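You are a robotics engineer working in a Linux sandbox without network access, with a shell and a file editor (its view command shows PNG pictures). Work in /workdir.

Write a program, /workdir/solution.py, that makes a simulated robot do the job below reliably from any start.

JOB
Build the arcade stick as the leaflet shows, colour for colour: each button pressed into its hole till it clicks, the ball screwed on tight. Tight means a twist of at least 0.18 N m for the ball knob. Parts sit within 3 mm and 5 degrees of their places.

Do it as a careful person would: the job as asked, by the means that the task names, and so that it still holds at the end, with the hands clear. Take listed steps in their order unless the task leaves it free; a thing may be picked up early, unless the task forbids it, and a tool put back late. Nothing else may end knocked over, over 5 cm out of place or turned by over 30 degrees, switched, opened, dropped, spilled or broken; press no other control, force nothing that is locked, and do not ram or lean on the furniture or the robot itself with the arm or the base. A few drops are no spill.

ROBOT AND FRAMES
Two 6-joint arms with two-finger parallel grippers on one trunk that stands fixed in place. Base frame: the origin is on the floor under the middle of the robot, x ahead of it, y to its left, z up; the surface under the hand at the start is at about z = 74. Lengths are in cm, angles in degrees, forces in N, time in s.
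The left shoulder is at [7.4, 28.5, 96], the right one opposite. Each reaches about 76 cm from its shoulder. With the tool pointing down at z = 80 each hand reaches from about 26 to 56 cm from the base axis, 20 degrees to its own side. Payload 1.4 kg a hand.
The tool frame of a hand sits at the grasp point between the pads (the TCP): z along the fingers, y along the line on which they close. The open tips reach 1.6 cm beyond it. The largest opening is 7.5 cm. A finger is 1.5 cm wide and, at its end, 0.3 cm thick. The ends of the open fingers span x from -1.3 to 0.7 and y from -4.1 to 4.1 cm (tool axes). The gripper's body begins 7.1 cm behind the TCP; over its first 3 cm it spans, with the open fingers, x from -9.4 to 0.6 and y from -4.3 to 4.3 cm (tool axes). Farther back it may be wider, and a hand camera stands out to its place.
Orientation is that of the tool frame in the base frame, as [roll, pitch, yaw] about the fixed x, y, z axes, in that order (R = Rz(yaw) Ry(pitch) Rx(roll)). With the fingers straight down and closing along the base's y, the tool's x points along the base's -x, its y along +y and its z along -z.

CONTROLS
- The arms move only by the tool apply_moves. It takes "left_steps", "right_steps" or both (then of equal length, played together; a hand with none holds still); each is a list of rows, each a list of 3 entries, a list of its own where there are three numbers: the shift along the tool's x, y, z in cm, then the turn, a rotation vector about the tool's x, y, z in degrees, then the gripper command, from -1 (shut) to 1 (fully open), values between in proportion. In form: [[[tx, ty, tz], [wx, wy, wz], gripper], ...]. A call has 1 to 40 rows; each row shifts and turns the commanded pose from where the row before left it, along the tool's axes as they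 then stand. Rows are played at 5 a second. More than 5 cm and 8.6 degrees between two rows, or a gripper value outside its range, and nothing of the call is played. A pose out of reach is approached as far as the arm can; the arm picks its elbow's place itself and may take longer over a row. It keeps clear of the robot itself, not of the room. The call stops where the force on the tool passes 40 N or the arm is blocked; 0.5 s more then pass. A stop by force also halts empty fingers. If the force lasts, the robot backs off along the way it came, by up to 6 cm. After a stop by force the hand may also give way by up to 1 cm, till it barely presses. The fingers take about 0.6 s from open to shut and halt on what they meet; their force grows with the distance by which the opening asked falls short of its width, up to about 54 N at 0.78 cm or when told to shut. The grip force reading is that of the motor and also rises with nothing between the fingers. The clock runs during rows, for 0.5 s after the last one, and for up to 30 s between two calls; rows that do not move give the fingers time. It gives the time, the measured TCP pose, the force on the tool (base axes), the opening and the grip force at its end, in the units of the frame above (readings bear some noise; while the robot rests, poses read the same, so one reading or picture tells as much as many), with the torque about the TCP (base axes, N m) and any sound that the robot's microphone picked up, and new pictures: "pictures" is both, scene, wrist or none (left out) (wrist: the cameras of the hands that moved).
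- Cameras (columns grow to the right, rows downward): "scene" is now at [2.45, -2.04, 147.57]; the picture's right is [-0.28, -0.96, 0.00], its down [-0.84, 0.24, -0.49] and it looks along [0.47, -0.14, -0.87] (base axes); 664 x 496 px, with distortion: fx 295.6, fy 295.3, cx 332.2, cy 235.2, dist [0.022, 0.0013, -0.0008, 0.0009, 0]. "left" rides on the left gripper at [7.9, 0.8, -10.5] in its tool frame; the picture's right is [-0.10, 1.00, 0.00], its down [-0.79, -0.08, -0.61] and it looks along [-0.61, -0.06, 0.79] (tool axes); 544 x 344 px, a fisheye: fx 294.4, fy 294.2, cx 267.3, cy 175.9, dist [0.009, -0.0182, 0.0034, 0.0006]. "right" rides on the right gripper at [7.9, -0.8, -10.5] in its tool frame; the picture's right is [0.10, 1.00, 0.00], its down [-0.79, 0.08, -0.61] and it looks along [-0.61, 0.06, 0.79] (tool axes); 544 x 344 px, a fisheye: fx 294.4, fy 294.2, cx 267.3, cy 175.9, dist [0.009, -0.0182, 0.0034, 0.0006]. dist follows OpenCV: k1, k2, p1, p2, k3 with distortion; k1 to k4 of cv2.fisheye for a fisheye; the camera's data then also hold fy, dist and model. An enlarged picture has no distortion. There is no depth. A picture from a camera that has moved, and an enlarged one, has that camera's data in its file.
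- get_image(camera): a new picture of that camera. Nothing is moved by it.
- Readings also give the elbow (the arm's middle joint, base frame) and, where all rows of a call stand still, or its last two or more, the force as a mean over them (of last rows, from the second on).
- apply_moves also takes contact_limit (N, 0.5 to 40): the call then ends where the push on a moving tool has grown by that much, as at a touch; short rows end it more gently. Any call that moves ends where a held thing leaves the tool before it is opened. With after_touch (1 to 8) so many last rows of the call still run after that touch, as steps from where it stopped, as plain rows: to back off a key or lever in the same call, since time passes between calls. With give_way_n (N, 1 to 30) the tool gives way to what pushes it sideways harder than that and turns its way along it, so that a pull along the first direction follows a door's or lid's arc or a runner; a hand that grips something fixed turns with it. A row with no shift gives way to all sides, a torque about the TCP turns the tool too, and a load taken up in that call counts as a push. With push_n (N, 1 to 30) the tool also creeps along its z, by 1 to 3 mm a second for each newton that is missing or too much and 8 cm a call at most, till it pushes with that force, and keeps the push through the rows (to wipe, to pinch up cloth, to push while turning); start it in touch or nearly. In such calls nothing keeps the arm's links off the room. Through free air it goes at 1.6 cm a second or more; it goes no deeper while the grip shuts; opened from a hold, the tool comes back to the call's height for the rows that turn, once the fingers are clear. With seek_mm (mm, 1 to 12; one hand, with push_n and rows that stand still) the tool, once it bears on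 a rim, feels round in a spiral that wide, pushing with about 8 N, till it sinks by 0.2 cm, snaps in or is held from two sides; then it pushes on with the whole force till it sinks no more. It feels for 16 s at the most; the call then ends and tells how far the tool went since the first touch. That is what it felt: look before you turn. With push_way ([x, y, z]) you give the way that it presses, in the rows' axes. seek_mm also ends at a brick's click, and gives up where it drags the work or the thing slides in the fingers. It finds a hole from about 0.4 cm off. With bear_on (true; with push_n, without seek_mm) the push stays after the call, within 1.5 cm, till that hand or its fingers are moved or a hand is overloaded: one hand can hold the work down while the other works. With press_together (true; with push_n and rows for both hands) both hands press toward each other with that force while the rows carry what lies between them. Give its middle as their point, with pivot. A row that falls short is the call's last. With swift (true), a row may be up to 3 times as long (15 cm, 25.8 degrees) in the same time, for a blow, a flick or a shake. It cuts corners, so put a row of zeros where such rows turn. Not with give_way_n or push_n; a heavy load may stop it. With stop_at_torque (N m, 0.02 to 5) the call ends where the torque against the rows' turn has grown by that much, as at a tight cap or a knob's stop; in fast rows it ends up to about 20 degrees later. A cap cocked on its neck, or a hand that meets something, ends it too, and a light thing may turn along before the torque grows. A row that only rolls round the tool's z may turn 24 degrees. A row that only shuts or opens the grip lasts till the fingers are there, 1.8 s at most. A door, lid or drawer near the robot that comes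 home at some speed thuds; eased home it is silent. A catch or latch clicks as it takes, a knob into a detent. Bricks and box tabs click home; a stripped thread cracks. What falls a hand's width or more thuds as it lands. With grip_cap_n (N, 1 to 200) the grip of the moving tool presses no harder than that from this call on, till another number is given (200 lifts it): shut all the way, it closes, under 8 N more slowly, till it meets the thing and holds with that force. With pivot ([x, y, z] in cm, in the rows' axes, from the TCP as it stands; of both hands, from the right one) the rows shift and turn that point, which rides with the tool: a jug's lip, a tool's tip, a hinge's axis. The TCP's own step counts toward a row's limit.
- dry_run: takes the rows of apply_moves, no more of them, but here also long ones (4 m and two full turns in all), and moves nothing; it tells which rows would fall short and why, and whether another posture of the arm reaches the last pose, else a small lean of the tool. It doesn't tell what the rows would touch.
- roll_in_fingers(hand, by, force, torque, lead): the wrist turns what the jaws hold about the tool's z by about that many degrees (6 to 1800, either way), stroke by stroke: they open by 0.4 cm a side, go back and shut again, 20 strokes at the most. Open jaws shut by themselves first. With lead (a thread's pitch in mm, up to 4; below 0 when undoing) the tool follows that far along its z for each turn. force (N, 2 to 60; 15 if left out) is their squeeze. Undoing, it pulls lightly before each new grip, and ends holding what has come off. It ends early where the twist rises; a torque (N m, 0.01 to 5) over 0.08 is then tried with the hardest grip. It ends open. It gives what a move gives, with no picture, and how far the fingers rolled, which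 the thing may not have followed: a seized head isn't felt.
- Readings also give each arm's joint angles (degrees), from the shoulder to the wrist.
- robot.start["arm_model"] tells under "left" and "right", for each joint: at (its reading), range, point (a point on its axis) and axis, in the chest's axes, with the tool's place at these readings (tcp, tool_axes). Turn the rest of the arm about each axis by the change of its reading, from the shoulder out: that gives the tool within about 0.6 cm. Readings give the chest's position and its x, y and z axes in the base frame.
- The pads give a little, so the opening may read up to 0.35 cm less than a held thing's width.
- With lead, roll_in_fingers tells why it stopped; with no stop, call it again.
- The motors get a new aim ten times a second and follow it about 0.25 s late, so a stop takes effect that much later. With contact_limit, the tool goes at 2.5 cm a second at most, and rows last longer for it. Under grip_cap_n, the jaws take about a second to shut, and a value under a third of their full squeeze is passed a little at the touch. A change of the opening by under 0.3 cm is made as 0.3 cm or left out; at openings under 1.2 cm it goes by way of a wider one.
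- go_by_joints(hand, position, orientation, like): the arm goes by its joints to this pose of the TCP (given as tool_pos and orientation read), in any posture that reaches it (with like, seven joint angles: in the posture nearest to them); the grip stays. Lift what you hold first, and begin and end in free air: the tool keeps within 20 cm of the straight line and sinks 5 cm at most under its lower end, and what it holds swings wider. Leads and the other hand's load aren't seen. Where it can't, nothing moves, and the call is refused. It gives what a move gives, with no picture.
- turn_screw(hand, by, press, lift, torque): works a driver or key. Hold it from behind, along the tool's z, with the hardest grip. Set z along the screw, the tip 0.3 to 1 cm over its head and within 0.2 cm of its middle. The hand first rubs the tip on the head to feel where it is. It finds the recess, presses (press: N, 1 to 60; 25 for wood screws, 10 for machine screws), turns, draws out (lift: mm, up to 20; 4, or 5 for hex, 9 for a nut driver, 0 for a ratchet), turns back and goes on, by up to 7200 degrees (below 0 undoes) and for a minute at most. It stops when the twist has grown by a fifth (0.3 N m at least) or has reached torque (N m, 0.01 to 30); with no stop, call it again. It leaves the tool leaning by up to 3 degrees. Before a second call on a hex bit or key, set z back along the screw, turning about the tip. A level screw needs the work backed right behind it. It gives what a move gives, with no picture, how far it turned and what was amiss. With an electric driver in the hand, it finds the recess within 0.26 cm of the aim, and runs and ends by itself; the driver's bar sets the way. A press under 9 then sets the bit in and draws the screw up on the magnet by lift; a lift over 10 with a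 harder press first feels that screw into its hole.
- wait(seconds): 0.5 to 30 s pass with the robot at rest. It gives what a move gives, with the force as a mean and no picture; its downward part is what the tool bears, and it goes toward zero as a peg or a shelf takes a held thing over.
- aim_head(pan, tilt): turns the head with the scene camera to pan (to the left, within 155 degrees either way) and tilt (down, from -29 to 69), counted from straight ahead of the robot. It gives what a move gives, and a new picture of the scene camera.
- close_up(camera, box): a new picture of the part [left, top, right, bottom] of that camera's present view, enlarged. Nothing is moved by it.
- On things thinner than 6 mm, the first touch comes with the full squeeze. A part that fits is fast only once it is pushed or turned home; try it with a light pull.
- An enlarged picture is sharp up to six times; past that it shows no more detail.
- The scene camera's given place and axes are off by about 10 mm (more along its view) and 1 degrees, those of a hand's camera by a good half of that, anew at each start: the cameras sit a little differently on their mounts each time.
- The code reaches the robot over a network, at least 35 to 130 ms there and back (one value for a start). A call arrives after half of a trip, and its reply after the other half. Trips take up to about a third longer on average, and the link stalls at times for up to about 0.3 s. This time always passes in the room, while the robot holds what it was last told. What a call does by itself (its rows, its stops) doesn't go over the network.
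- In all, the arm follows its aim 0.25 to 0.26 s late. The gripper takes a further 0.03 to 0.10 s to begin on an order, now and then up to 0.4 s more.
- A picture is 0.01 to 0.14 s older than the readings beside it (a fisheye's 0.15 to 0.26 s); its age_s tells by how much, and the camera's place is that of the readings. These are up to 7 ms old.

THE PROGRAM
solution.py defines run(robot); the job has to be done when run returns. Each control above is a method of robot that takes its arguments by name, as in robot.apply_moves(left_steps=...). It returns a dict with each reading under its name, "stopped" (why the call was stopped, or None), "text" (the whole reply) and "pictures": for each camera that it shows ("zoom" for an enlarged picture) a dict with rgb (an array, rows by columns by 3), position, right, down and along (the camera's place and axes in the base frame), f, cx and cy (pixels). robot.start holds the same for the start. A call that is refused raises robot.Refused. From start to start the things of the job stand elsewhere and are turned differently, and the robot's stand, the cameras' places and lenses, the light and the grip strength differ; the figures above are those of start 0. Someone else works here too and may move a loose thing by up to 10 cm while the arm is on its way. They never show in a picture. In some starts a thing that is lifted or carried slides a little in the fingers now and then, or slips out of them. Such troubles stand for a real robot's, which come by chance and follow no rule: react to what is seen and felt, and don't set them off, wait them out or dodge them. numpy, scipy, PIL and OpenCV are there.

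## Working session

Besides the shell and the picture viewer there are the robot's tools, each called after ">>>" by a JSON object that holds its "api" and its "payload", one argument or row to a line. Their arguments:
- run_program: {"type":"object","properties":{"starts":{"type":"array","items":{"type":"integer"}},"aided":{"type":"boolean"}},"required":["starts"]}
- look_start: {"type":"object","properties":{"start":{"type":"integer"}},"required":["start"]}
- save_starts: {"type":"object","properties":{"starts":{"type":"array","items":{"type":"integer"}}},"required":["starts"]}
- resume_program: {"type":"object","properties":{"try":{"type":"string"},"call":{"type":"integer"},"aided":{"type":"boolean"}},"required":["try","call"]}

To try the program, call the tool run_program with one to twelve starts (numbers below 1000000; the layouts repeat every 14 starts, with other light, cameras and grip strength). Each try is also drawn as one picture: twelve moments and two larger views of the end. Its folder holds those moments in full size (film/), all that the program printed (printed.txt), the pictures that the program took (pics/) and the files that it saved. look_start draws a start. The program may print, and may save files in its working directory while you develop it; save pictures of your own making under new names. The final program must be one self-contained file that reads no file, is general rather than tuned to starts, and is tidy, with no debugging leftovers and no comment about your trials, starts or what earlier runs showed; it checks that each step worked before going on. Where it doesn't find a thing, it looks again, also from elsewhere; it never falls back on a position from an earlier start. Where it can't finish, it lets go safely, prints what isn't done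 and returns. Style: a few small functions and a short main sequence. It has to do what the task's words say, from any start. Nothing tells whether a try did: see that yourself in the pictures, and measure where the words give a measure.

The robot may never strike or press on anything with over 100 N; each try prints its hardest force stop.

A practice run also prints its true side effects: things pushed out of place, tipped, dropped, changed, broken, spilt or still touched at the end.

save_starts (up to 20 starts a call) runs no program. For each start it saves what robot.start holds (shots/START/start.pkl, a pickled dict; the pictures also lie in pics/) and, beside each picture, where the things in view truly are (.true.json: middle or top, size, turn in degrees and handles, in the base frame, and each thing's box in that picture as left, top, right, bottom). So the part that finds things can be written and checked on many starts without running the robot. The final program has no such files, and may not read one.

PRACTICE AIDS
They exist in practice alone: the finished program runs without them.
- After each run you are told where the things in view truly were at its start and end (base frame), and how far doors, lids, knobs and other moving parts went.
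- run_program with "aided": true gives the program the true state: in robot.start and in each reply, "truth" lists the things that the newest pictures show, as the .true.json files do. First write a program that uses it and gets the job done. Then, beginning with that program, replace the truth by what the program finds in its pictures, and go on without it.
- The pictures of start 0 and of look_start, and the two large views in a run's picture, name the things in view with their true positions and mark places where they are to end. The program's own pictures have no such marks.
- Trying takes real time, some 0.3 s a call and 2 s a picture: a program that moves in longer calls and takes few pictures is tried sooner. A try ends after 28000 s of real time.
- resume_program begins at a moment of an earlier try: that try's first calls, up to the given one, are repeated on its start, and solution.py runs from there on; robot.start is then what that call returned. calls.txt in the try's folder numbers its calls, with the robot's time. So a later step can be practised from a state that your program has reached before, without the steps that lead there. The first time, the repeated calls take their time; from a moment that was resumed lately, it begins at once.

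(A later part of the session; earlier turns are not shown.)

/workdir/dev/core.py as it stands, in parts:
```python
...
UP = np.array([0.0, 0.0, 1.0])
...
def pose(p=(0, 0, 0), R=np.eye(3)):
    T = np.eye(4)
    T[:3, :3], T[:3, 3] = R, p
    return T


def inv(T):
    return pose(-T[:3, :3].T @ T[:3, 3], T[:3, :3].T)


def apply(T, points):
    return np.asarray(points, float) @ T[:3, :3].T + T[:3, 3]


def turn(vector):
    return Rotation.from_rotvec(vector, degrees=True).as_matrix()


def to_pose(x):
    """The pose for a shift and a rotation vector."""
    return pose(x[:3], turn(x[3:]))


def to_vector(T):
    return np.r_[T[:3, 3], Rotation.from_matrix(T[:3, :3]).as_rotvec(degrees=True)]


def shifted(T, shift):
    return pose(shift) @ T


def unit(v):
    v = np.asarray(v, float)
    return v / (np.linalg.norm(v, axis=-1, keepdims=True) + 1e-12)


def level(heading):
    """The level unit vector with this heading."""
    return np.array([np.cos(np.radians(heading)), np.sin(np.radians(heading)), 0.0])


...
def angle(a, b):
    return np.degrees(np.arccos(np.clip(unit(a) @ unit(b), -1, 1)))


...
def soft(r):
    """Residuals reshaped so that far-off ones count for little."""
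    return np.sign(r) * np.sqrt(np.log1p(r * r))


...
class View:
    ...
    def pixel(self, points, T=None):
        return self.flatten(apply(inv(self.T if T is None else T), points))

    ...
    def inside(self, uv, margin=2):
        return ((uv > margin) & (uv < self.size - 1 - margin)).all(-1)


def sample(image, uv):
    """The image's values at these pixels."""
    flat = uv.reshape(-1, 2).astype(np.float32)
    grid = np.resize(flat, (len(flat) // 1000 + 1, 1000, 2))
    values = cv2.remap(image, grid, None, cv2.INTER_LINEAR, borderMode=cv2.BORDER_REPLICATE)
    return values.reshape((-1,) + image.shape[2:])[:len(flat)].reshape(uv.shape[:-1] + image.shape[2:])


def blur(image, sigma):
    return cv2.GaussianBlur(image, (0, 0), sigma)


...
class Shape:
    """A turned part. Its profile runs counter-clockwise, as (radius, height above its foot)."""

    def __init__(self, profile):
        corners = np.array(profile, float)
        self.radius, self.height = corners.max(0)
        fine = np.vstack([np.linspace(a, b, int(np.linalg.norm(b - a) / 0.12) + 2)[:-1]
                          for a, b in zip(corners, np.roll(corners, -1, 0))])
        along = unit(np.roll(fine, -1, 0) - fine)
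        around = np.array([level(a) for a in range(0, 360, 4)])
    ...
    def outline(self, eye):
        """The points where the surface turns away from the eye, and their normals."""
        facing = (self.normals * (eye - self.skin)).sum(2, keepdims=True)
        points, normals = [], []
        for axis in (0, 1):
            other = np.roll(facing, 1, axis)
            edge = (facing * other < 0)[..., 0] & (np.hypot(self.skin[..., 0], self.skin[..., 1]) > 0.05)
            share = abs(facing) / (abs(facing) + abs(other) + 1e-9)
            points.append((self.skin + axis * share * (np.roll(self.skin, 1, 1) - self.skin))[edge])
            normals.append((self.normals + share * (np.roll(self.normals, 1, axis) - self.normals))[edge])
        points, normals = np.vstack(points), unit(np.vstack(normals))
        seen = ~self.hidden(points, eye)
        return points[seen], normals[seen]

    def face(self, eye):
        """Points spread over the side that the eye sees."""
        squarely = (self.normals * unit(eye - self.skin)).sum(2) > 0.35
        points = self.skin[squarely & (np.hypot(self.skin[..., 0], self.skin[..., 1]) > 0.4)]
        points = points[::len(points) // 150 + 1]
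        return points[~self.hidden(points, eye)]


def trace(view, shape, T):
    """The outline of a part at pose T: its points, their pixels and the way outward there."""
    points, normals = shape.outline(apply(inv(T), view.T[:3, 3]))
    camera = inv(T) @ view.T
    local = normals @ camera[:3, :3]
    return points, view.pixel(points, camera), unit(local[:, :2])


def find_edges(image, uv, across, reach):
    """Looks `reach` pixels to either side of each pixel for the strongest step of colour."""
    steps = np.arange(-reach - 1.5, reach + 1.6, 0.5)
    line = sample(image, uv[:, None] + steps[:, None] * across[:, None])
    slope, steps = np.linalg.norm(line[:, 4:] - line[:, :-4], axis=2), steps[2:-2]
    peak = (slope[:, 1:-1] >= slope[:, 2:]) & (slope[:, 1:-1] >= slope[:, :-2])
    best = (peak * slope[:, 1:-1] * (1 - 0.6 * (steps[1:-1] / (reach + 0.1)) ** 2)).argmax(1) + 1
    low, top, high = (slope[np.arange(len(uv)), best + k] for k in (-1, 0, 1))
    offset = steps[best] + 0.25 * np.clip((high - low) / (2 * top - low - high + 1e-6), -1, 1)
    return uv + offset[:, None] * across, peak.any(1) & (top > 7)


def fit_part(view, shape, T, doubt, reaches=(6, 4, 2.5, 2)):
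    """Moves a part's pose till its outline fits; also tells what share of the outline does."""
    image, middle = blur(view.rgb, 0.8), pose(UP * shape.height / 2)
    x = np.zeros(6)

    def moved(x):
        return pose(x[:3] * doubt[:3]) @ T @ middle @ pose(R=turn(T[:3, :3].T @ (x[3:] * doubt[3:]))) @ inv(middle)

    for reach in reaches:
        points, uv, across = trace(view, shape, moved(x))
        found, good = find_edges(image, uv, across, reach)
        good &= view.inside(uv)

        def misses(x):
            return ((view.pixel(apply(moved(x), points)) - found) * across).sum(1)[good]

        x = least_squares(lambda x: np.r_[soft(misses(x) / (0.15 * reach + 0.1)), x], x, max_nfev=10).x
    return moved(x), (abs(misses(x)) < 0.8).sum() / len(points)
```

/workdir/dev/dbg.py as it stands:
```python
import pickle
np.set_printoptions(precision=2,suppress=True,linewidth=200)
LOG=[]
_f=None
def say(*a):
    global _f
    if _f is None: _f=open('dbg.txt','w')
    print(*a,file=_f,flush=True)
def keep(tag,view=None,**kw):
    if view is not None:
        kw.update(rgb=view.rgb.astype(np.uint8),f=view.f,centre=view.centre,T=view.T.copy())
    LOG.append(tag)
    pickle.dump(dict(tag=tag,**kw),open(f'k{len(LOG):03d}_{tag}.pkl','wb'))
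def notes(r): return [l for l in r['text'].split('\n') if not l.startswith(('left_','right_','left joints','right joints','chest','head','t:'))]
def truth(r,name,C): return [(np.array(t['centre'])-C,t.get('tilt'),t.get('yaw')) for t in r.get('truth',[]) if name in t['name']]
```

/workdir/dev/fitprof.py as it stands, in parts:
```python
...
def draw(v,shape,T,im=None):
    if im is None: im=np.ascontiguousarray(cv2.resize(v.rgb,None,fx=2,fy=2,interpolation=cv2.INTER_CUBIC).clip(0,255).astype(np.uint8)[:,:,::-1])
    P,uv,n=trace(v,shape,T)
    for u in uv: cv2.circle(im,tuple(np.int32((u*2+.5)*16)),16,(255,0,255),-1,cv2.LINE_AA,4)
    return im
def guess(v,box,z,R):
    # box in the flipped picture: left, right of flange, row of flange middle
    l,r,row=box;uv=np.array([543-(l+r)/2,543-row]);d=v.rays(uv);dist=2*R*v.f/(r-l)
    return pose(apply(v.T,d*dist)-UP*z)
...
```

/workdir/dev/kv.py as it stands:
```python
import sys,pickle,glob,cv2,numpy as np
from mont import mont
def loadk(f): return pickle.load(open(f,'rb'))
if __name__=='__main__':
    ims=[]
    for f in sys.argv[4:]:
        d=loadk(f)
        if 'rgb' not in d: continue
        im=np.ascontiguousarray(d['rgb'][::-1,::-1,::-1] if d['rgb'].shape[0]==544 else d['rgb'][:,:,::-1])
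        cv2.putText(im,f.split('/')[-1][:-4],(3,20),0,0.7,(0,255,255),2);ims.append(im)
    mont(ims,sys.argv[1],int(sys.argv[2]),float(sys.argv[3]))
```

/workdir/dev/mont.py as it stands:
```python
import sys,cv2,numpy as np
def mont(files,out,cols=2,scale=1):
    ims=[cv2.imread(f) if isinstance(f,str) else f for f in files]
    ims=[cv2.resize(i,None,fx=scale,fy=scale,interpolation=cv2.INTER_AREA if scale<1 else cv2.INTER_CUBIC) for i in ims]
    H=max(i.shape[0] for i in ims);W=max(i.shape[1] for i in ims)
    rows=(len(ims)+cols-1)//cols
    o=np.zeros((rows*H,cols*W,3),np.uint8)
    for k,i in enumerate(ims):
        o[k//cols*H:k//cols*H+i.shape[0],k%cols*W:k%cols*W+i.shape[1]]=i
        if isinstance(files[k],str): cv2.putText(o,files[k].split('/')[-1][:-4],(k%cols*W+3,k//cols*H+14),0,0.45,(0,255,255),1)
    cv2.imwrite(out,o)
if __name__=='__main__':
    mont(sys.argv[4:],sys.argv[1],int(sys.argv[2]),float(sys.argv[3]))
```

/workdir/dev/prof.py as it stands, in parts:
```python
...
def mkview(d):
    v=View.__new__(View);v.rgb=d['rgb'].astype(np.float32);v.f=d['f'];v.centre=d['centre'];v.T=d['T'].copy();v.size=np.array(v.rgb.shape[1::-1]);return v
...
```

View /tmp/a.png

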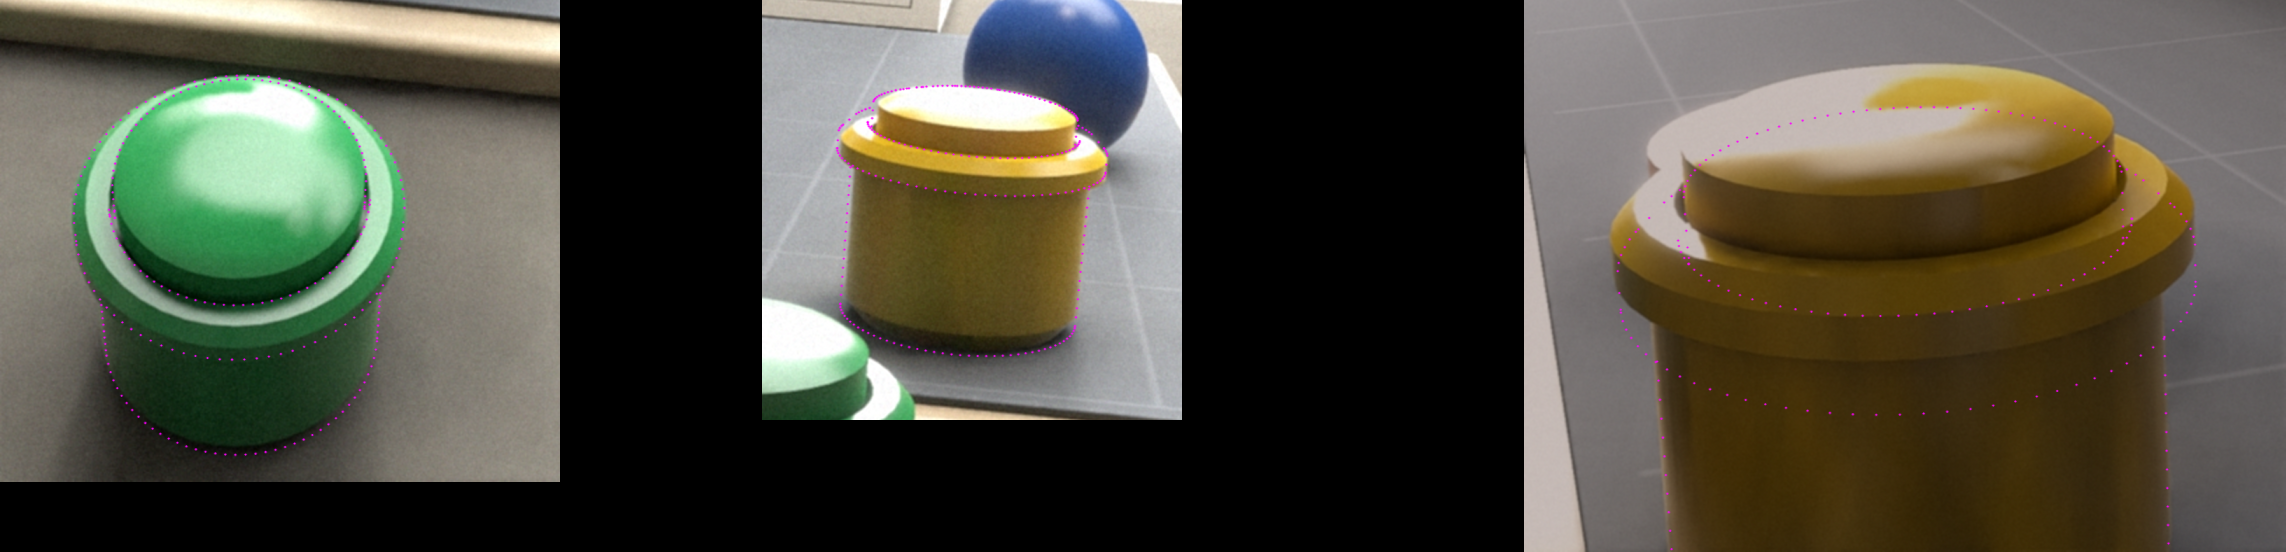

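```bash
cd /workdir/dev; cat > fitprof2.py <<'E'
from fitprof import *
from scipy.spatial import cKDTree
def button(p):
    rb,zf,zf2,rc,zc,rcap,zcap,rg,ch,chz,top=p
    dome=[(rcap*k,zcap+(top-zcap)*(1-k*k)) for k in np.linspace(1,0,7)]
    return Shape([(0,0),(rb-ch,0),(rb,chz),(rb,zf),(1.65,zf),(1.65,zf2),(rc,zc),(rg,zc),(rg,zc-.15),(rcap,zc-.15)]+dome)
def joint(make,p,views,Ts,sd,rounds=(5,4,3,2.5,2,2)):
    p0=p.copy()
    for reach in rounds:
        sh=make(p);F=[]
        for v,T in zip(views,Ts):
            P,uv,n=trace(v,sh,T);f,g=find_edges(blur(v.rgb,.8),uv,n,reach);g&=v.inside(uv);F.append((uv[g],f[g]))
        def res(x):
            sh=make(p+x[:len(p)]);out=[(p+x[:len(p)]-p0)/sd]
            for i,(v,T) in enumerate(zip(views,Ts)):
                y=x[len(p)+5*i:][:5]
                P,uv,n=trace(v,sh,T@to_pose(np.r_[y[:3],y[3:]*30,0]));j=cKDTree(uv).query(F[i][0])[1]
                out+=[soft(((uv[j]-F[i][1])*n[j]).sum(1)/(.15*reach+.1)),y[3:]*30/5]
            return np.concatenate(out)
        def jac(x): 
            return np.array([(res(x+e*.002)-res(x-e*.002))/.004 for e in np.eye(len(x))]).T
        x=least_squares(res,np.zeros(len(p)+5*len(views)),jac,max_nfev=8).x
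        Ts=[T@to_pose(np.r_[x[len(p)+5*i:][:3],x[len(p)+5*i:][3:5]*30,0]) for i,T in enumerate(Ts)];p=p+x[:len(p)]
        print(p)
    return p,Ts
if __name__=='__main__':
    R='../runs/006_start4/';s=1/.7
    p=np.array([1.42,2.0,2.2,1.52,2.33,1.24,2.6,1.3,.1,.15,2.8]);views=[];Ts=[]
    for f,b in (('k005_button',(37*s,202*s,247*s)),('k006_button',(162*s,295*s,147*s)),('k011_washer',(44*s,335*s,215*s)),('k006_button',(1*s,198*s,275*s))):
        v=mkview(loadk(R+f+'.pkl'));sh=button(p);T=guess(v,b,2.1,1.65)
        T,q=fit_part(v,sh,T,np.array([1,1,1,8,8,8.]),(14,10,6,4,2.5,2));print(f,q,to_vector(T));views.append(v);Ts.append(T)
    p,Ts=joint(button,p,views,Ts,.1)
    ims=[draw(v,button(p),T)[::-1,::-1] for v,T in zip(views,Ts)]
    for v,T in zip(views,Ts): T,q=fit_part(v,button(p),T,np.array([1,1,1,8,8,8.]));print(q,to_vector(T))
    mont([ims[0][450:,:700],ims[1][200:800,350:950],ims[2][350:,100:1000],ims[3][550:,:700]],'/tmp/a.png',2,.9)
E
time python3 fitprof2.py
```

```text
k005_button 0.6468253968253969 [-21.651 -19.513  -6.48    1.228   0.182   5.39 ]
k006_button 0.6111111111111112 [-15.473 -21.408  -5.92    0.517  -2.09    1.848]
k011_washer 0.18218623481781376 [-14.413  25.782  -4.284  -0.123   0.772  -3.538]
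k006_button 0.17886178861788618 [-23.443 -19.694  -6.516   0.784   2.327  -0.677]
[1.44  2.016 2.209 1.51  2.372 1.22  2.689 1.286 0.07  0.195 2.902]
[1.438 2.022 2.198 1.497 2.376 1.219 2.694 1.283 0.091 0.16  2.909]
[1.44  2.017 2.203 1.491 2.375 1.221 2.695 1.284 0.092 0.168 2.912]
[1.439 2.014 2.198 1.486 2.375 1.22  2.691 1.284 0.093 0.167 2.911]
[1.438 2.012 2.195 1.487 2.374 1.22  2.688 1.285 0.092 0.165 2.913]
[1.438 2.011 2.19  1.486 2.372 1.218 2.688 1.284 0.091 0.162 2.912]
0.7898832684824902 [-21.538 -19.498  -6.59    1.26   -1.124   5.331]
0.810077519379845 [-14.888 -21.404  -6.119   0.516  -0.54    1.684]
0.17391304347826086 [-14.54   25.811  -4.34    0.373   2.795  -3.958]
0.2976190476190476 [-22.352 -19.605  -6.893   0.148  -0.246   2.704]
real	0m19.996s
user	0m23.651s
sys	0m0.100s
```

View /tmp/a.png

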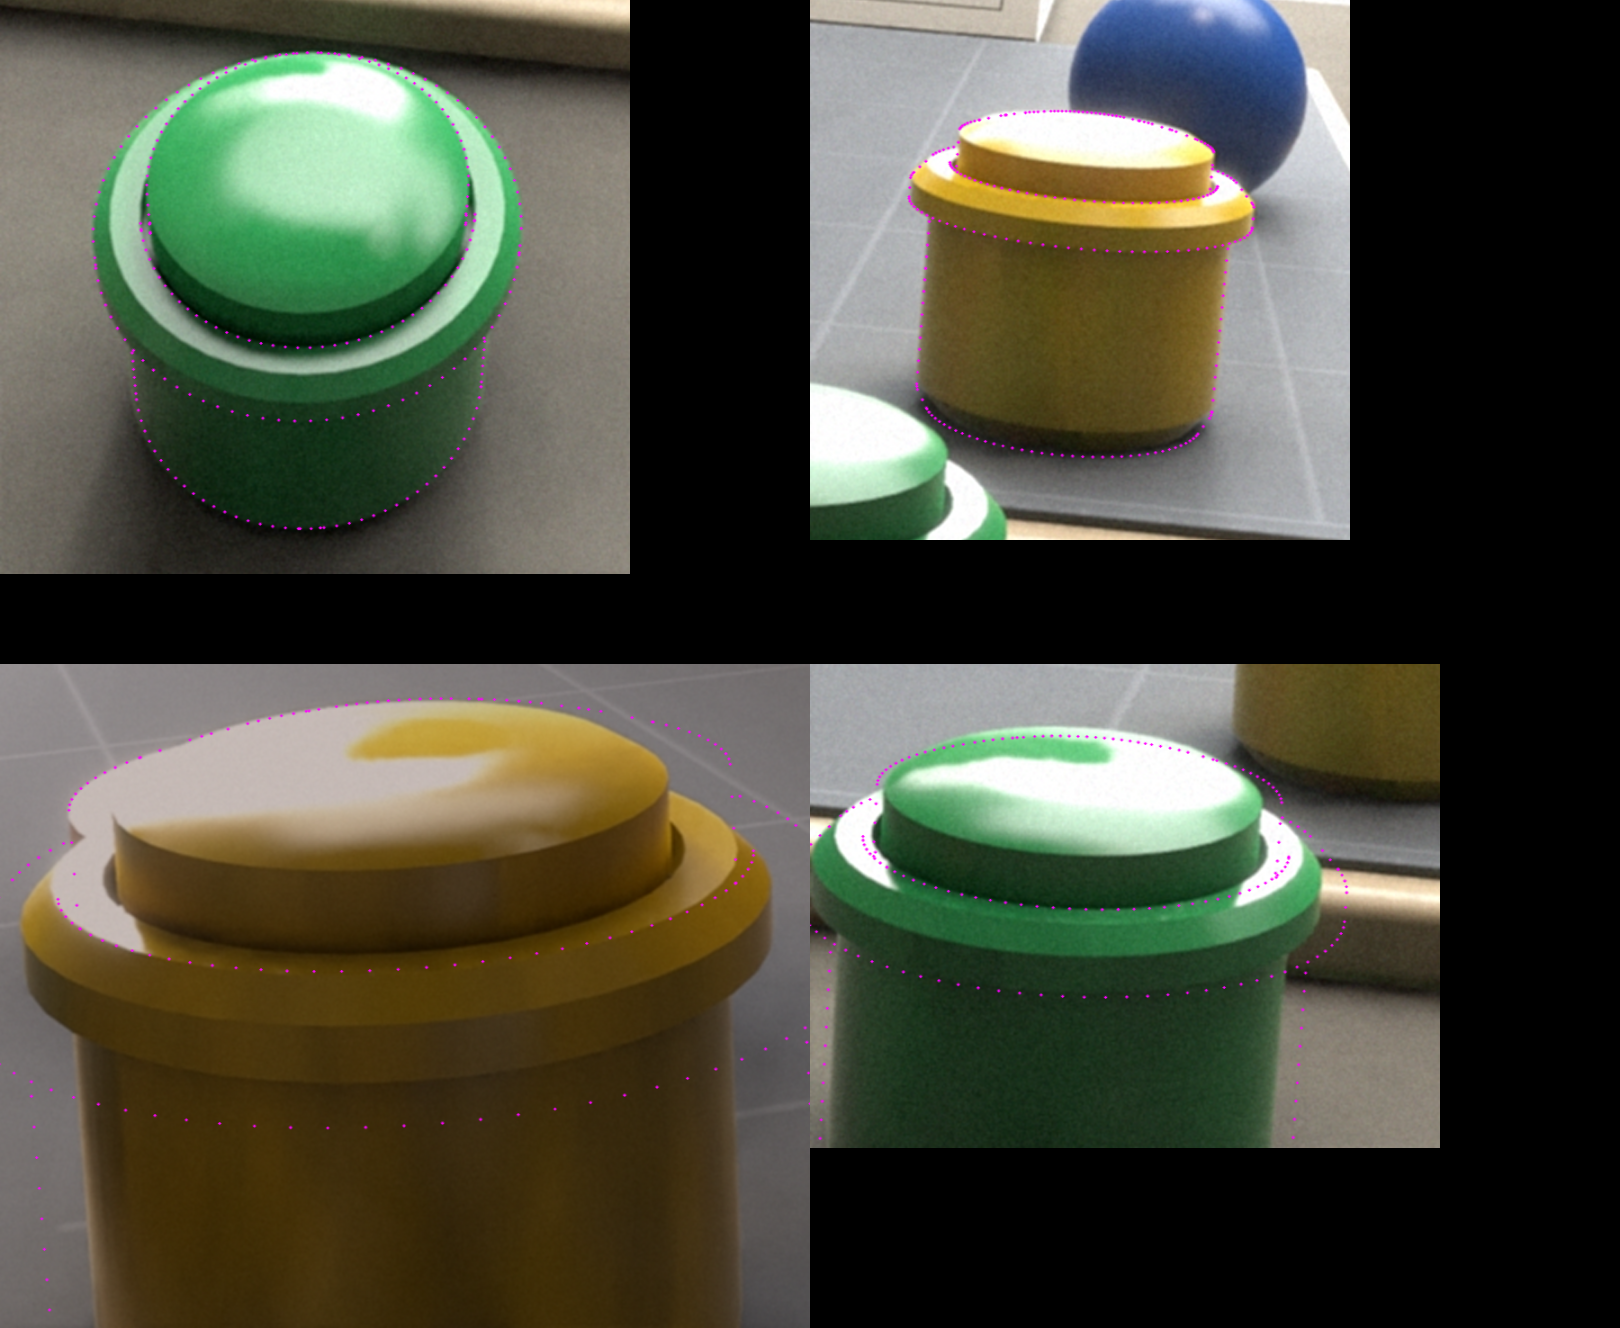

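```bash
cd /workdir/dev; cat > tips.py <<'E'
from core import *
from prof import mkview,loadk,mont
import glob
np.set_printoptions(precision=3,suppress=True,linewidth=200)
TIP=np.array([0.5,0,1.6])
def find_tip(view, changed, point):
    """The pixel where the finger near this point of the hand ends."""
    uv = view.pixel(point)
    per_cm = view.f / np.linalg.norm(point - view.T[:3, 3])
    ahead = unit(view.pixel(point + UP * 0.1) - uv)
    pixels = np.argwhere(changed)[:, ::-1] - uv
    along, aside = pixels @ ahead / per_cm, pixels @ (ahead[::-1] * [1, -1]) / per_cm
    near = (abs(along) < 1.3) & (abs(aside) < 1.1)
    end = np.sort(along[near])[-8]
    last = near & (along > end - 0.08)
    return uv + pixels[last].mean(0)
def find_tips(wide, shut, width):
    ratio = np.linalg.norm(np.log((blur(wide.rgb, 1) + 10) / (blur(shut.rgb, 1) + 10)), axis=2)
    changed = cv2.morphologyEx(np.uint8(ratio > 0.5), cv2.MORPH_OPEN, np.ones((3, 3)))
    offsets = np.outer([-1, 1, 0], [0, width / 2 + 0.14, 0])
    seen = np.array([find_tip(wide, changed, TIP + offset) for offset in offsets])
    fit = least_squares(lambda x: (wide.pixel(x + offsets) - seen).ravel(), TIP)
    return fit.x, fit.fun, seen, changed
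if __name__=='__main__':
  X=[];ims=[]
  for r in sorted(glob.glob('../runs/008_start*')):
    f=sorted(glob.glob(r+'/*tips.pkl'))
    for a,b in (f[:2],f[2:]):
        a,b=loadk(a),loadk(b);x,e,seen,ch=find_tips(mkview(a),mkview(b),a['width']);X.append(x)
        print(a['side'],a['width'],b['width'],round(a['f']),x,e)
        if len(ims)<36:
          for k,u in enumerate(seen):
            im=cv2.getRectSubPix((b if k==2 else a)['rgb'],(60,60),tuple(u))[:,:,::-1];im=cv2.resize(cv2.convertScaleAbs(im,alpha=2),None,fx=2,fy=2);cv2.circle(im,(60,60),1,(0,0,255),-1);ims.append(im)
  print(np.mean(X,0),np.std(X,0));mont(ims,'/tmp/a.png',12,1)
E
python3 tips.py
```

```text
left 5.0 0.0 973 [1.038 0.003 1.537] [ 0.275  1.614 -0.069 -2.278 -0.202  0.709]
right 5.0 0.0 974 [0.668 0.295 1.633] [ 0.411 -0.381  0.313  0.981 -0.725 -0.585]
left 5.01 0.0 974 [-0.419  0.029  3.612] [ -1.197  58.466  -8.41  -28.676   9.676 -28.961]
right 5.01 0.0 974 [ 2.032 -0.272  0.263] [  3.69   25.478   3.864  27.195  -7.553 -52.66 ]
left 5.0 0.0 974 [0.079 0.64  2.18 ] [-0.092 -1.108  0.048  0.565  0.043  0.525]
right 5.0 0.0 973 [ 0.654 -0.08   1.759] [-0.007  0.217  0.11  -1.162 -0.102  0.93 ]
left 4.99 0.0 975 [0.548 0.66  2.455] [ 0.194 -0.525  0.16  -0.802 -0.354  1.33 ]
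right 4.99 0.0 973 [ 2.178 -0.075  0.246] [ -0.676  28.944  -1.111  35.007   1.781 -63.882]
left 5.01 0.0 974 [1.742 0.345 1.153] [  3.645  26.389   4.105  32.334  -7.756 -58.798]
right 5.01 0.0 973 [0.844 0.299 1.22 ] [-0.14  -1.412 -0.315  0.523  0.452  0.912]
left 5.0 0.0 973 [0.509 0.079 1.257] [ 2.521 -0.189  2.339 -0.992 -4.858  1.19 ]
right 5.0 0.0 974 [0.59  0.276 1.943] [-0.133 -0.886 -0.181 -0.421  0.314  1.312]
left 4.99 0.0 974 [ 1.381 -0.25   1.527] [ -5.811  42.945 -12.647 -41.217  18.541  -0.732]
right 4.99 0.0 974 [-1.261 -0.012  5.227] [  1.757  10.761   1.669  12.913  -3.426 -23.657]
left 4.99 0.0 974 [-0.237 -0.443  1.726] [ 0.092  0.553 -0.041 -1.05  -0.049  0.514]
right 4.99 0.0 974 [ 0.375 -0.012  1.806] [  5.412 -44.35   -1.992  46.038  -3.502  -0.686]
left 4.99 0.0 975 [ 1.191 -0.001  1.985] [-30.922  -7.256 -29.507  -6.357  60.421  13.604]
right 4.99 0.0 975 [0.211 0.134 0.832] [-0.156  0.299 -0.076 -0.771  0.233  0.46 ]
left 5.0 0.0 966 [ 1.191 -0.424  0.852] [ 0.075 -1.98   0.372  1.725 -0.45   0.21 ]
right 5.0 0.0 973 [ 0.897 -0.033  1.023] [-0.338  1.877  0.022 -2.476  0.32   0.548]
[0.711 0.058 1.712] [0.804 0.292 1.094]
```

View /tmp/a.png

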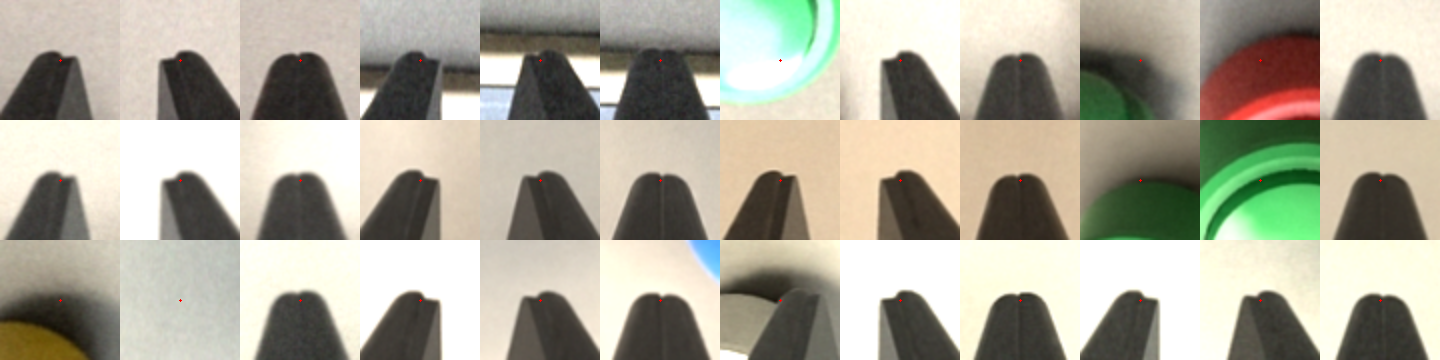

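```bash
cd /workdir/dev; cat > tips2.py <<'E'
from tips import *
def plane(v,o,eu,ev,ur,vr,res=.008):
    u,w=np.meshgrid(np.arange(*ur,res),np.arange(*vr,res))
    im=np.ascontiguousarray(cv2.convertScaleAbs(sample(v.rgb,v.pixel(o+u[...,None]*eu+w[...,None]*ev))[:,:,::-1],alpha=1.8))
    for k in np.arange(-4,4,.5):
        x=int((k-ur[0])/res);cv2.line(im,(x,0),(x,999),(255,0,255));cv2.putText(im,str(k),(x,12),0,.4,(0,0,255))
        y=int((k-vr[0])/res);cv2.line(im,(0,y),(999,y),(255,0,255));cv2.putText(im,str(k),(0,y),0,.4,(0,0,255))
    return im
f=sorted(glob.glob('../runs/008_start3/*tips.pkl'))
a,b=loadk(f[2]),loadk(f[3]);A,B=mkview(a),mkview(b);x=find_tips(A,B,5)[0];print(x)
for v in (A,B): v.T=shifted(v.T,TIP-x)
X,Y,Z=np.eye(3)
mont([plane(B,X*.55,Y,Z,(-2,2),(-3,2.2)),plane(A,Y*2.5,X,Z,(-2.5,1.5),(-3,2.2)),plane(A,-Y*2.5,X,Z,(-2.5,1.5),(-3,2.2))],'/tmp/a.png',3,1)
# outline of shut finger
g=blur(B.rgb,.7).mean(2)
for z in np.r_[1.62,1.6,1.56,1.5,1.4,np.arange(1.2,-1.3,-.2)]:
    y=np.arange(-2,2,.004);l=sample(g,B.pixel(np.c_[y*0+.55,y,y*0+z]));d=y[l<(l[500]+min(l[0],l[-1]))/2]
    print(round(z,2),np.round([d.min(),d.max()],3) if len(d) else '',end='; ')
E
python3 tips2.py
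```

```text
[0.59  0.276 1.943]
1.62 [-0.108  0.124]; 1.6 [-0.116  0.132]; 1.56 [-0.14   0.156]; 1.5 [-0.172  0.18 ]; 1.4 [-0.2    0.204]; 1.2 [-0.24  0.24]; 1.0 [-0.276  0.276]; 0.8 [-0.312  0.312]; 0.6 [-0.348  0.348]; 0.4 [-0.384  0.384]; 0.2 [-0.42  0.42]; 0.0 [-0.456  0.452]; -0.2 [-0.492  0.488]; -0.4 [-0.528  0.52 ]; -0.6 [-0.564  0.556]; -0.8 [-0.6    0.592]; -1.0 [-0.632  0.624]; -1.2 [-0.668  1.736]; 
```

View /tmp/a.png

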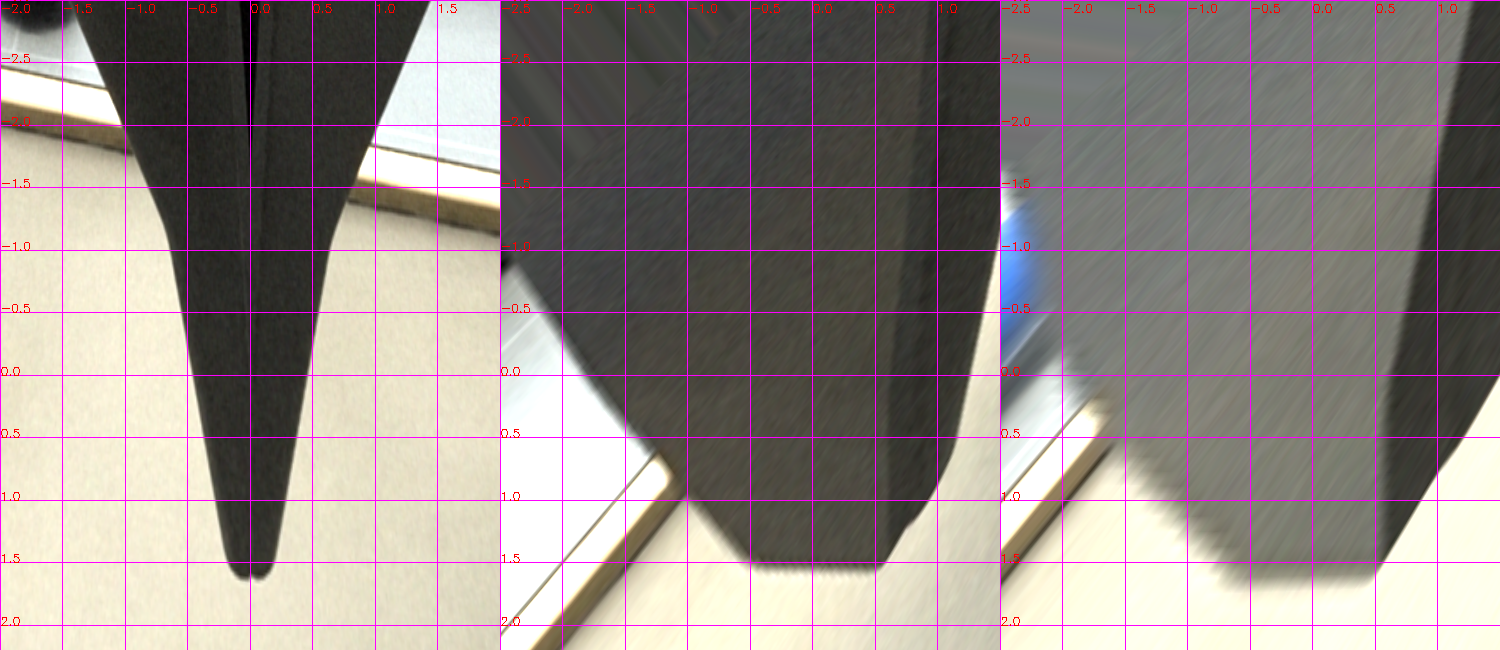

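```bash
cd /workdir/dev; cat > m4_shape.py <<'E'
# ---------------------------------------------------------------- parts in pictures

class Shape:
    """A turned part. Its profile runs counter-clockwise, as (radius, height above its foot)."""

    def __init__(self, name, profile, lying=None):
        corners = np.array(profile, float)
        self.name, self.lying = name, lying
        self.radius, self.height = corners.max(0)
        fine = np.vstack([np.linspace(a, b, int(np.linalg.norm(b - a) / 0.12) + 2)[:-1]
                          for a, b in zip(corners, np.roll(corners, -1, 0))])
        along = unit(np.roll(fine, -1, 0) - fine)
        around = np.array([level(a) for a in range(0, 360, 4)])
        self.skin = fine[:, None, :1] * around + fine[:, None, 1:] * UP
        self.normals = along[:, None, 1:] * around - along[:, None, :1] * UP
        solid = cv2.fillPoly(np.zeros((500, 500), np.uint8), [np.int32(corners * 100 + 20)], 1)
        solid[:, :20] = solid[:, 20:21]
        self.solid = cv2.erode(solid, np.ones((3, 3)))

    def hidden(self, points, eye):
        path = points[:, None] + np.arange(0.04, 4, 0.06)[:, None] * unit(eye - points)[:, None]
        cells = np.clip(np.array([path[..., 2], np.hypot(path[..., 0], path[..., 1])]) * 100 + 20.5, 0, 499)
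        return self.solid[tuple(cells.astype(int))].any(1)

    def outline(self, eye):
        """The points where the surface turns away from the eye, and their normals."""
        facing = (self.normals * (eye - self.skin)).sum(2, keepdims=True)
        points, normals = [], []
        for axis in (0, 1):
            other = np.roll(facing, 1, axis)
            edge = (facing * other < 0)[..., 0] & (np.hypot(self.skin[..., 0], self.skin[..., 1]) > 0.05)
            share = abs(facing) / (abs(facing) + abs(other) + 1e-9)
            points.append((self.skin + axis * share * (np.roll(self.skin, 1, 1) - self.skin))[edge])
            normals.append((self.normals + share * (np.roll(self.normals, 1, axis) - self.normals))[edge])
        points, normals = np.vstack(points), unit(np.vstack(normals))
        seen = ~self.hidden(points, eye)
        return points[seen], normals[seen]

    def face(self, eye):
        """Points spread over the side that the eye sees."""
        squarely = (self.normals * unit(eye - self.skin)).sum(2) > 0.25
        points = self.skin[squarely & (np.hypot(self.skin[..., 0], self.skin[..., 1]) > 0.4)]
        points = points[::len(points) // 150 + 1]
        return points[~self.hidden(points, eye)]

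    def resting(self, spot, heading=None):
        """The pose with its middle over a spot of a surface: standing, or lying toward a heading."""
        if heading is None:
            return pose(spot)
        tilt, height = self.lying
        R = turn(UP * heading) @ turn([0, tilt, 0])
        return pose(spot + UP * height - R[:, 2] * self.height / 2, R)


BUTTON = Shape("button", [(0, 0), (1.35, 0), (1.44, 0.16), (1.44, 2.01), (1.65, 2.01), (1.65, 2.19), (1.49, 2.37),
                          (1.285, 2.37), (1.285, 2.2), (1.22, 2.2)]
               + [(1.22 * k, 2.91 - 0.22 * k * k) for k in np.linspace(1, 0, 7)], lying=(83.5, 1.57))
SLEEVE = Shape("sleeve", [(0.48, 0), (0.69, 0), (0.69, 2.6), (0.48, 2.6)], lying=(90, 0.69))
WASHER = Shape("washer", [(0.74, 0), (1.9, 0), (1.9, 0.2), (0.74, 0.2)])
BALL = Shape("ball", [(0, 0)] + [(1.75 * np.sin(a), 1.58 - 1.75 * np.cos(a)) for a in np.linspace(0.445, np.pi, 40)])


class Fingertips:
    """The outer edges of the fingers' ends, in the tool's frame."""
    height = 0.0

    def __init__(self, width):
        edge = np.array([(0.455 - 0.18 * z, z) for z in np.arange(0, 1.41, 0.05)]
                        + [(0.19, 1.45), (0.176, 1.5), (0.148, 1.56), (0.12, 1.605), (0.08, 1.63)])
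        self.points = np.vstack([np.insert(edge * [side, 1] + [side * width / 2, 0], 0, 0.55, 1) for side in (-1, 1)])
        self.along = np.vstack([np.insert(np.gradient(edge, axis=0) * [side, 1], 0, 0, 1) for side in (-1, 1)])

    def outline(self, eye):
        return self.points, unit(np.cross(self.along, eye - self.points))


HUES = {"red": (-25, 11), "orange": (11, 33), "yellow": (33, 70), "green": (85, 165), "blue": (200, 250)}


def tinted(rgb, colour):
    """Which of these pixels have the colour."""
    hsv = cv2.cvtColor(np.float32(rgb).reshape(1, -1, 3), cv2.COLOR_RGB2HSV).reshape(rgb.shape)
    hue, strength, light = np.moveaxis(hsv, -1, 0)
    if colour == "white":
        return (strength < 0.3) & (light > 40)
    low, high = HUES[colour]
    return ((hue - low) % 360 < high - low) & (strength > (0.52 if colour == "blue" else 0.36)) & (light > 22)


def colour_share(view, shape, T, colour):
    uv = view.pixel(apply(T, shape.face(apply(inv(T), view.T[:3, 3]))))
    return (tinted(sample(view.rgb, uv), colour) & view.inside(uv)).mean()


def trace(view, shape, T):
    """The outline of a part at pose T: its points, their pixels and the way across it there."""
    camera = inv(T) @ view.T
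    points, normals = shape.outline(camera[:3, 3])
    return points, view.pixel(points, camera), unit((normals @ camera[:3, :3])[:, :2])


def edge_field(rgb, sigma):
    """The direction of the picture's edges, as the cosine and sine of twice their angle."""
    dy, dx = np.gradient(blur(rgb, max(1.0, sigma / 3)), axis=(0, 1))
    xx, yy, xy = (dx * dx).sum(2), (dy * dy).sum(2), (dx * dy).sum(2)
    return blur(np.dstack([xx - yy, 2 * xy]) / (xx + yy + 12)[..., None], sigma)


def search(view, shape, poses, span, depths=(0,), colour=None):
    """Slides each pose across the line of sight, by up to `span`; gives the likeliest ones first."""
    sight = poses[0][:3, 3] - view.T[:3, 3]
    side = unit(np.cross(sight, view.T[:3, 1]))
    steps = np.arange(-span, span + 0.01, 0.1)
    shifts = np.array(list(itertools.product(steps, steps, depths))) @ [side, unit(np.cross(sight, side)), unit(sight)]
    field = edge_field(view.rgb, 0.05 * view.f / np.linalg.norm(sight))
    tint = np.float32(tinted(view.rgb, colour)) if colour else None
    found = []
    for T in poses:
        points, _, across = (a[::2] for a in trace(view, shape, T))
        doubled = np.c_[across[:, 0] ** 2 - across[:, 1] ** 2, 2 * across[:, 0] * across[:, 1]]
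        uv = view.pixel(apply(T, points) + shifts[:, None])
        score = ((sample(field, uv) * doubled).sum(2) * view.inside(uv)).mean(1)
        if colour:
            face = apply(T, shape.face(apply(inv(T), view.T[:3, 3]))[::4])
            score += 0.3 * sample(tint, view.pixel(face + shifts[:, None])).mean(1)
        found.append((score.max(), shifted(T, shifts[score.argmax()])))
    return [T for _, T in sorted(found, key=lambda pair: -pair[0])]


def find_edges(image, uv, across, reach):
    """Looks `reach` pixels to either side of each pixel for the strongest step of colour."""
    steps = np.arange(-reach - 1.5, reach + 1.6, 0.5)
    line = sample(image, uv[:, None] + steps[:, None] * across[:, None])
    slope, steps = np.linalg.norm(line[:, 4:] - line[:, :-4], axis=2), steps[2:-2]
    peak = (slope[:, 1:-1] >= slope[:, 2:]) & (slope[:, 1:-1] >= slope[:, :-2])
    best = (peak * slope[:, 1:-1] * (1 - 0.6 * (steps[1:-1] / (reach + 0.1)) ** 2)).argmax(1) + 1
    low, top, high = (slope[np.arange(len(uv)), best + k] for k in (-1, 0, 1))
    offset = steps[best] + 0.25 * np.clip((high - low) / (2 * top - low - high + 1e-6), -1, 1)
    return uv + offset[:, None] * across, peak.any(1) & (top > 7)


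def fit_part(view, shape, T, doubt):
    """Moves a part's pose till its outline fits; also tells what share of the outline does."""
    image, middle = blur(view.rgb, 0.8), pose(UP * shape.height / 2)
    per_cm = view.f / np.linalg.norm(T[:3, 3] - view.T[:3, 3])
    x, doubt = np.zeros(6), np.array(doubt, float)

    def moved(x):
        return pose(x[:3] * doubt[:3]) @ T @ middle @ pose(R=turn(T[:3, :3].T @ (x[3:] * doubt[3:]))) @ inv(middle)

    for reach in np.maximum(per_cm * np.array([0.12, 0.09, 0.06, 0.04]), 2).round():
        points, uv, across = trace(view, shape, moved(x))
        found, good = find_edges(image, uv, across, reach)
        good &= view.inside(uv)

        def misses(x):
            return ((view.pixel(apply(moved(x), points)) - found) * across).sum(1)[good]

        x = least_squares(lambda x: np.r_[soft(misses(x) / (0.15 * reach + 0.1)), x], x, max_nfev=10).x
    return moved(x), (abs(misses(x)) < 0.8).sum() / len(points)
E
cat > mk.sh <<'E'
#!/bin/bash
cd /workdir/dev; cat $(ls m[0-9]_*.py) > core.py
[ -n "$1" ] && cat core.py dbg.py "$@" > ../solution.py
true
E
chmod +x mk.sh; ./mk.sh
cat > tips3.py <<'E'
from core import *
from prof import mkview,loadk,mont
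import glob,time
np.set_printoptions(precision=3,suppress=True,linewidth=200)
X=[]
for r in sorted(glob.glob('../runs/008_start*')):
    f=sorted(glob.glob(r+'/*tips.pkl'))
    for a,b in (f[:2],f[2:]):
        a,b=loadk(a),loadk(b);A,B=mkview(a),mkview(b);t=time.time()
        T=search(B,Fingertips(0),[np.eye(4)],1.3)[0]
        T,q0=fit_part(B,Fingertips(0),T,[.5,.5,.5,.3,.3,.3]);T0=T
        T=search(A,Fingertips(a['width']),[T],0,np.arange(-2,2,.1))[0]
        T,q=fit_part(A,Fingertips(a['width']),T,[.1,.1,.1,.4,.4,.4])
        X.append(T[:3,3]);print(a['side'],round(q0,2),round(q,2),to_vector(T),B.pixel(apply(T0,[.5,0,1.6]))-B.pixel(apply(T,[.5,0,1.6])),round(time.time()-t,2))
print(np.mean(X,0),np.std(X,0))
E
python3 tips3.py
```

```text
left 1.0 0.96 [ 0.793  0.013 -0.524 -0.043  0.89   0.583] [0.604 0.693] 0.1
right 0.91 0.9 [ 0.471  0.268 -0.452 -0.028  0.174 -0.352] [-0.757  0.305] 0.1
left 0.85 0.99 [-0.068 -0.032 -0.226  0.277  0.151  0.183] [0.232 0.532] 0.09
right 0.9 0.85 [ 0.542 -0.089 -0.976 -0.831  0.255  0.139] [-0.465  0.198] 0.1
left 0.91 0.88 [-0.113  0.633  0.082 -0.332  0.54  -0.305] [-0.293  0.682] 0.09
right 1.0 0.99 [ 0.458 -0.098 -0.353  0.211  0.245  0.256] [-0.125  0.257] 0.09
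left 1.0 0.91 [0.329 0.656 0.358 0.04  0.522 0.115] [0.124 0.417] 0.09
right 1.0 1.0 [ 0.189  0.064 -0.462 -0.185  0.519  0.132] [-0.192  0.306] 0.09
left 1.0 1.0 [ 0.106  0.353 -0.095 -0.056  0.155  0.007] [-0.059  0.492] 0.09
right 1.0 0.96 [ 0.643  0.255 -0.877 -0.466 -0.055 -0.614] [-0.726 -0.039] 0.1
left 1.0 0.94 [ 0.023  0.143 -0.35  -0.065  0.53   0.398] [-0.417  1.277] 0.09
right 1.0 1.0 [ 0.4    0.236 -0.182 -0.149  0.128 -0.233] [-0.443  0.366] 0.09
left 0.87 0.94 [ 0.167  0.034 -0.012 -0.004  0.249 -0.151] [0.25  1.032] 0.09
right 1.0 1.0 [ 0.401 -0.135 -0.76   0.177  0.523  0.202] [-0.179  0.268] 0.1
left 1.0 1.0 [-0.379 -0.4   -0.415 -0.086  0.198  0.294] [0.421 0.181] 0.09
right 0.85 0.97 [ 0.053  0.02  -1.176  0.039  0.482 -0.445] [-0.663 -0.68 ] 0.11
left 1.0 0.93 [ 0.838  0.407 -0.143 -0.251  0.48  -0.119] [-0.03   0.555] 0.09
right 1.0 1.0 [ 0.044  0.102 -1.272 -0.065  0.496  0.029] [-0.245  0.084] 0.1
left 1.0 0.81 [ 0.954 -0.365 -1.197  0.62   0.36  -0.143] [0.988 0.914] 0.1
right 1.0 0.99 [ 0.679 -0.079 -1.058 -0.684  0.555  0.112] [-0.062  0.511] 0.1
[ 0.326  0.099 -0.505] [0.345 0.273 0.454]
```

```bash
cd /workdir/dev; cat > tips4.py <<'E'
from core import *
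from prof import mkview,loadk,mont
import glob,time
np.set_printoptions(precision=3,suppress=True,linewidth=200)
D=[loadk(f) for f in sorted(glob.glob('../runs/006_start4/*fing.pkl'))]
print([{k:v for k,v in d.items() if k not in('rgb','T')} for d in D])
M=loadk('../runs/008_start4/k010_tips.pkl')['T']
V=[mkview(d) for d in D]
for v in V:v.T=M
T0=search(V[3],Fingertips(0),[np.eye(4)],1.3)[0];T0,q=fit_part(V[3],Fingertips(0),T0,[.5,.5,.5,.3,.3,.3]);print(q,to_vector(T0))
for d,v in zip(D[:3],V):
  w=[d[k] for k in d if k in('w','width')][0]
  for e in (0,.1,.2,.3):
    T=search(v,Fingertips(w+e),[T0],0,np.arange(-3,3,.1))[0]
    T,q=fit_part(v,Fingertips(w+e),T,[.5,.5,.5,.4,.4,.4]);print(w,e,round(q,2),apply(T,[.5,0,1.6]))
E
python3 tips4.py
```

```text
[{'tag': 'fing', 'w': 7.5, 'mount': array([[  0.098,  -0.788,  -0.608,   7.889],
       [  0.995,   0.077,   0.06 ,  -0.797],
       [ -0.   ,  -0.611,   0.791, -10.47 ],
       [  0.   ,   0.   ,   0.   ,   1.   ]]), 'f': 627.6, 'centre': array([272.6, 313.8])}, {'tag': 'fing', 'w': 4.0, 'mount': array([[  0.098,  -0.788,  -0.608,   7.889],
       [  0.995,   0.077,   0.06 ,  -0.797],
       [ -0.   ,  -0.611,   0.791, -10.47 ],
       [  0.   ,   0.   ,   0.   ,   1.   ]]), 'f': 627.6, 'centre': array([272.6, 313.8])}, {'tag': 'fing', 'w': 1.5, 'mount': array([[  0.098,  -0.788,  -0.608,   7.889],
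       [  0.995,   0.077,   0.06 ,  -0.797],
       [ -0.   ,  -0.611,   0.791, -10.47 ],
       [  0.   ,   0.   ,   0.   ,   1.   ]]), 'f': 627.6, 'centre': array([272.6, 313.8])}, {'tag': 'fing', 'w': 0.0, 'mount': array([[  0.098,  -0.788,  -0.608,   7.889],
       [  0.995,   0.077,   0.06 ,  -0.797],
       [ -0.   ,  -0.611,   0.791, -10.47 ],
       [  0.   ,   0.   ,   0.   ,   1.   ]]), 'f': 627.6, 'centre': array([272.6, 313.8])}]
1.0 [ 0.163 -0.115 -0.375  0.076  0.232  0.003]
7.5 0 1.0 [ 0.807 -0.133  1.003]
7.5 0.1 1.0 [ 0.718 -0.124  1.147]
7.5 0.2 1.0 [ 0.628 -0.115  1.293]
7.5 0.3 1.0 [ 0.538 -0.106  1.442]
4.0 0 1.0 [ 0.955 -0.146  0.77 ]
4.0 0.1 1.0 [ 0.796 -0.13   1.027]
4.0 0.2 1.0 [ 0.637 -0.116  1.286]
4.0 0.3 1.0 [ 0.48  -0.101  1.541]
1.5 0 1.0 [ 1.406 -0.186  0.026]
1.5 0.1 1.0 [ 1.052 -0.153  0.605]
1.5 0.2 1.0 [ 0.707 -0.12   1.163]
1.5 0.3 1.0 [ 0.353 -0.087  1.741]
```

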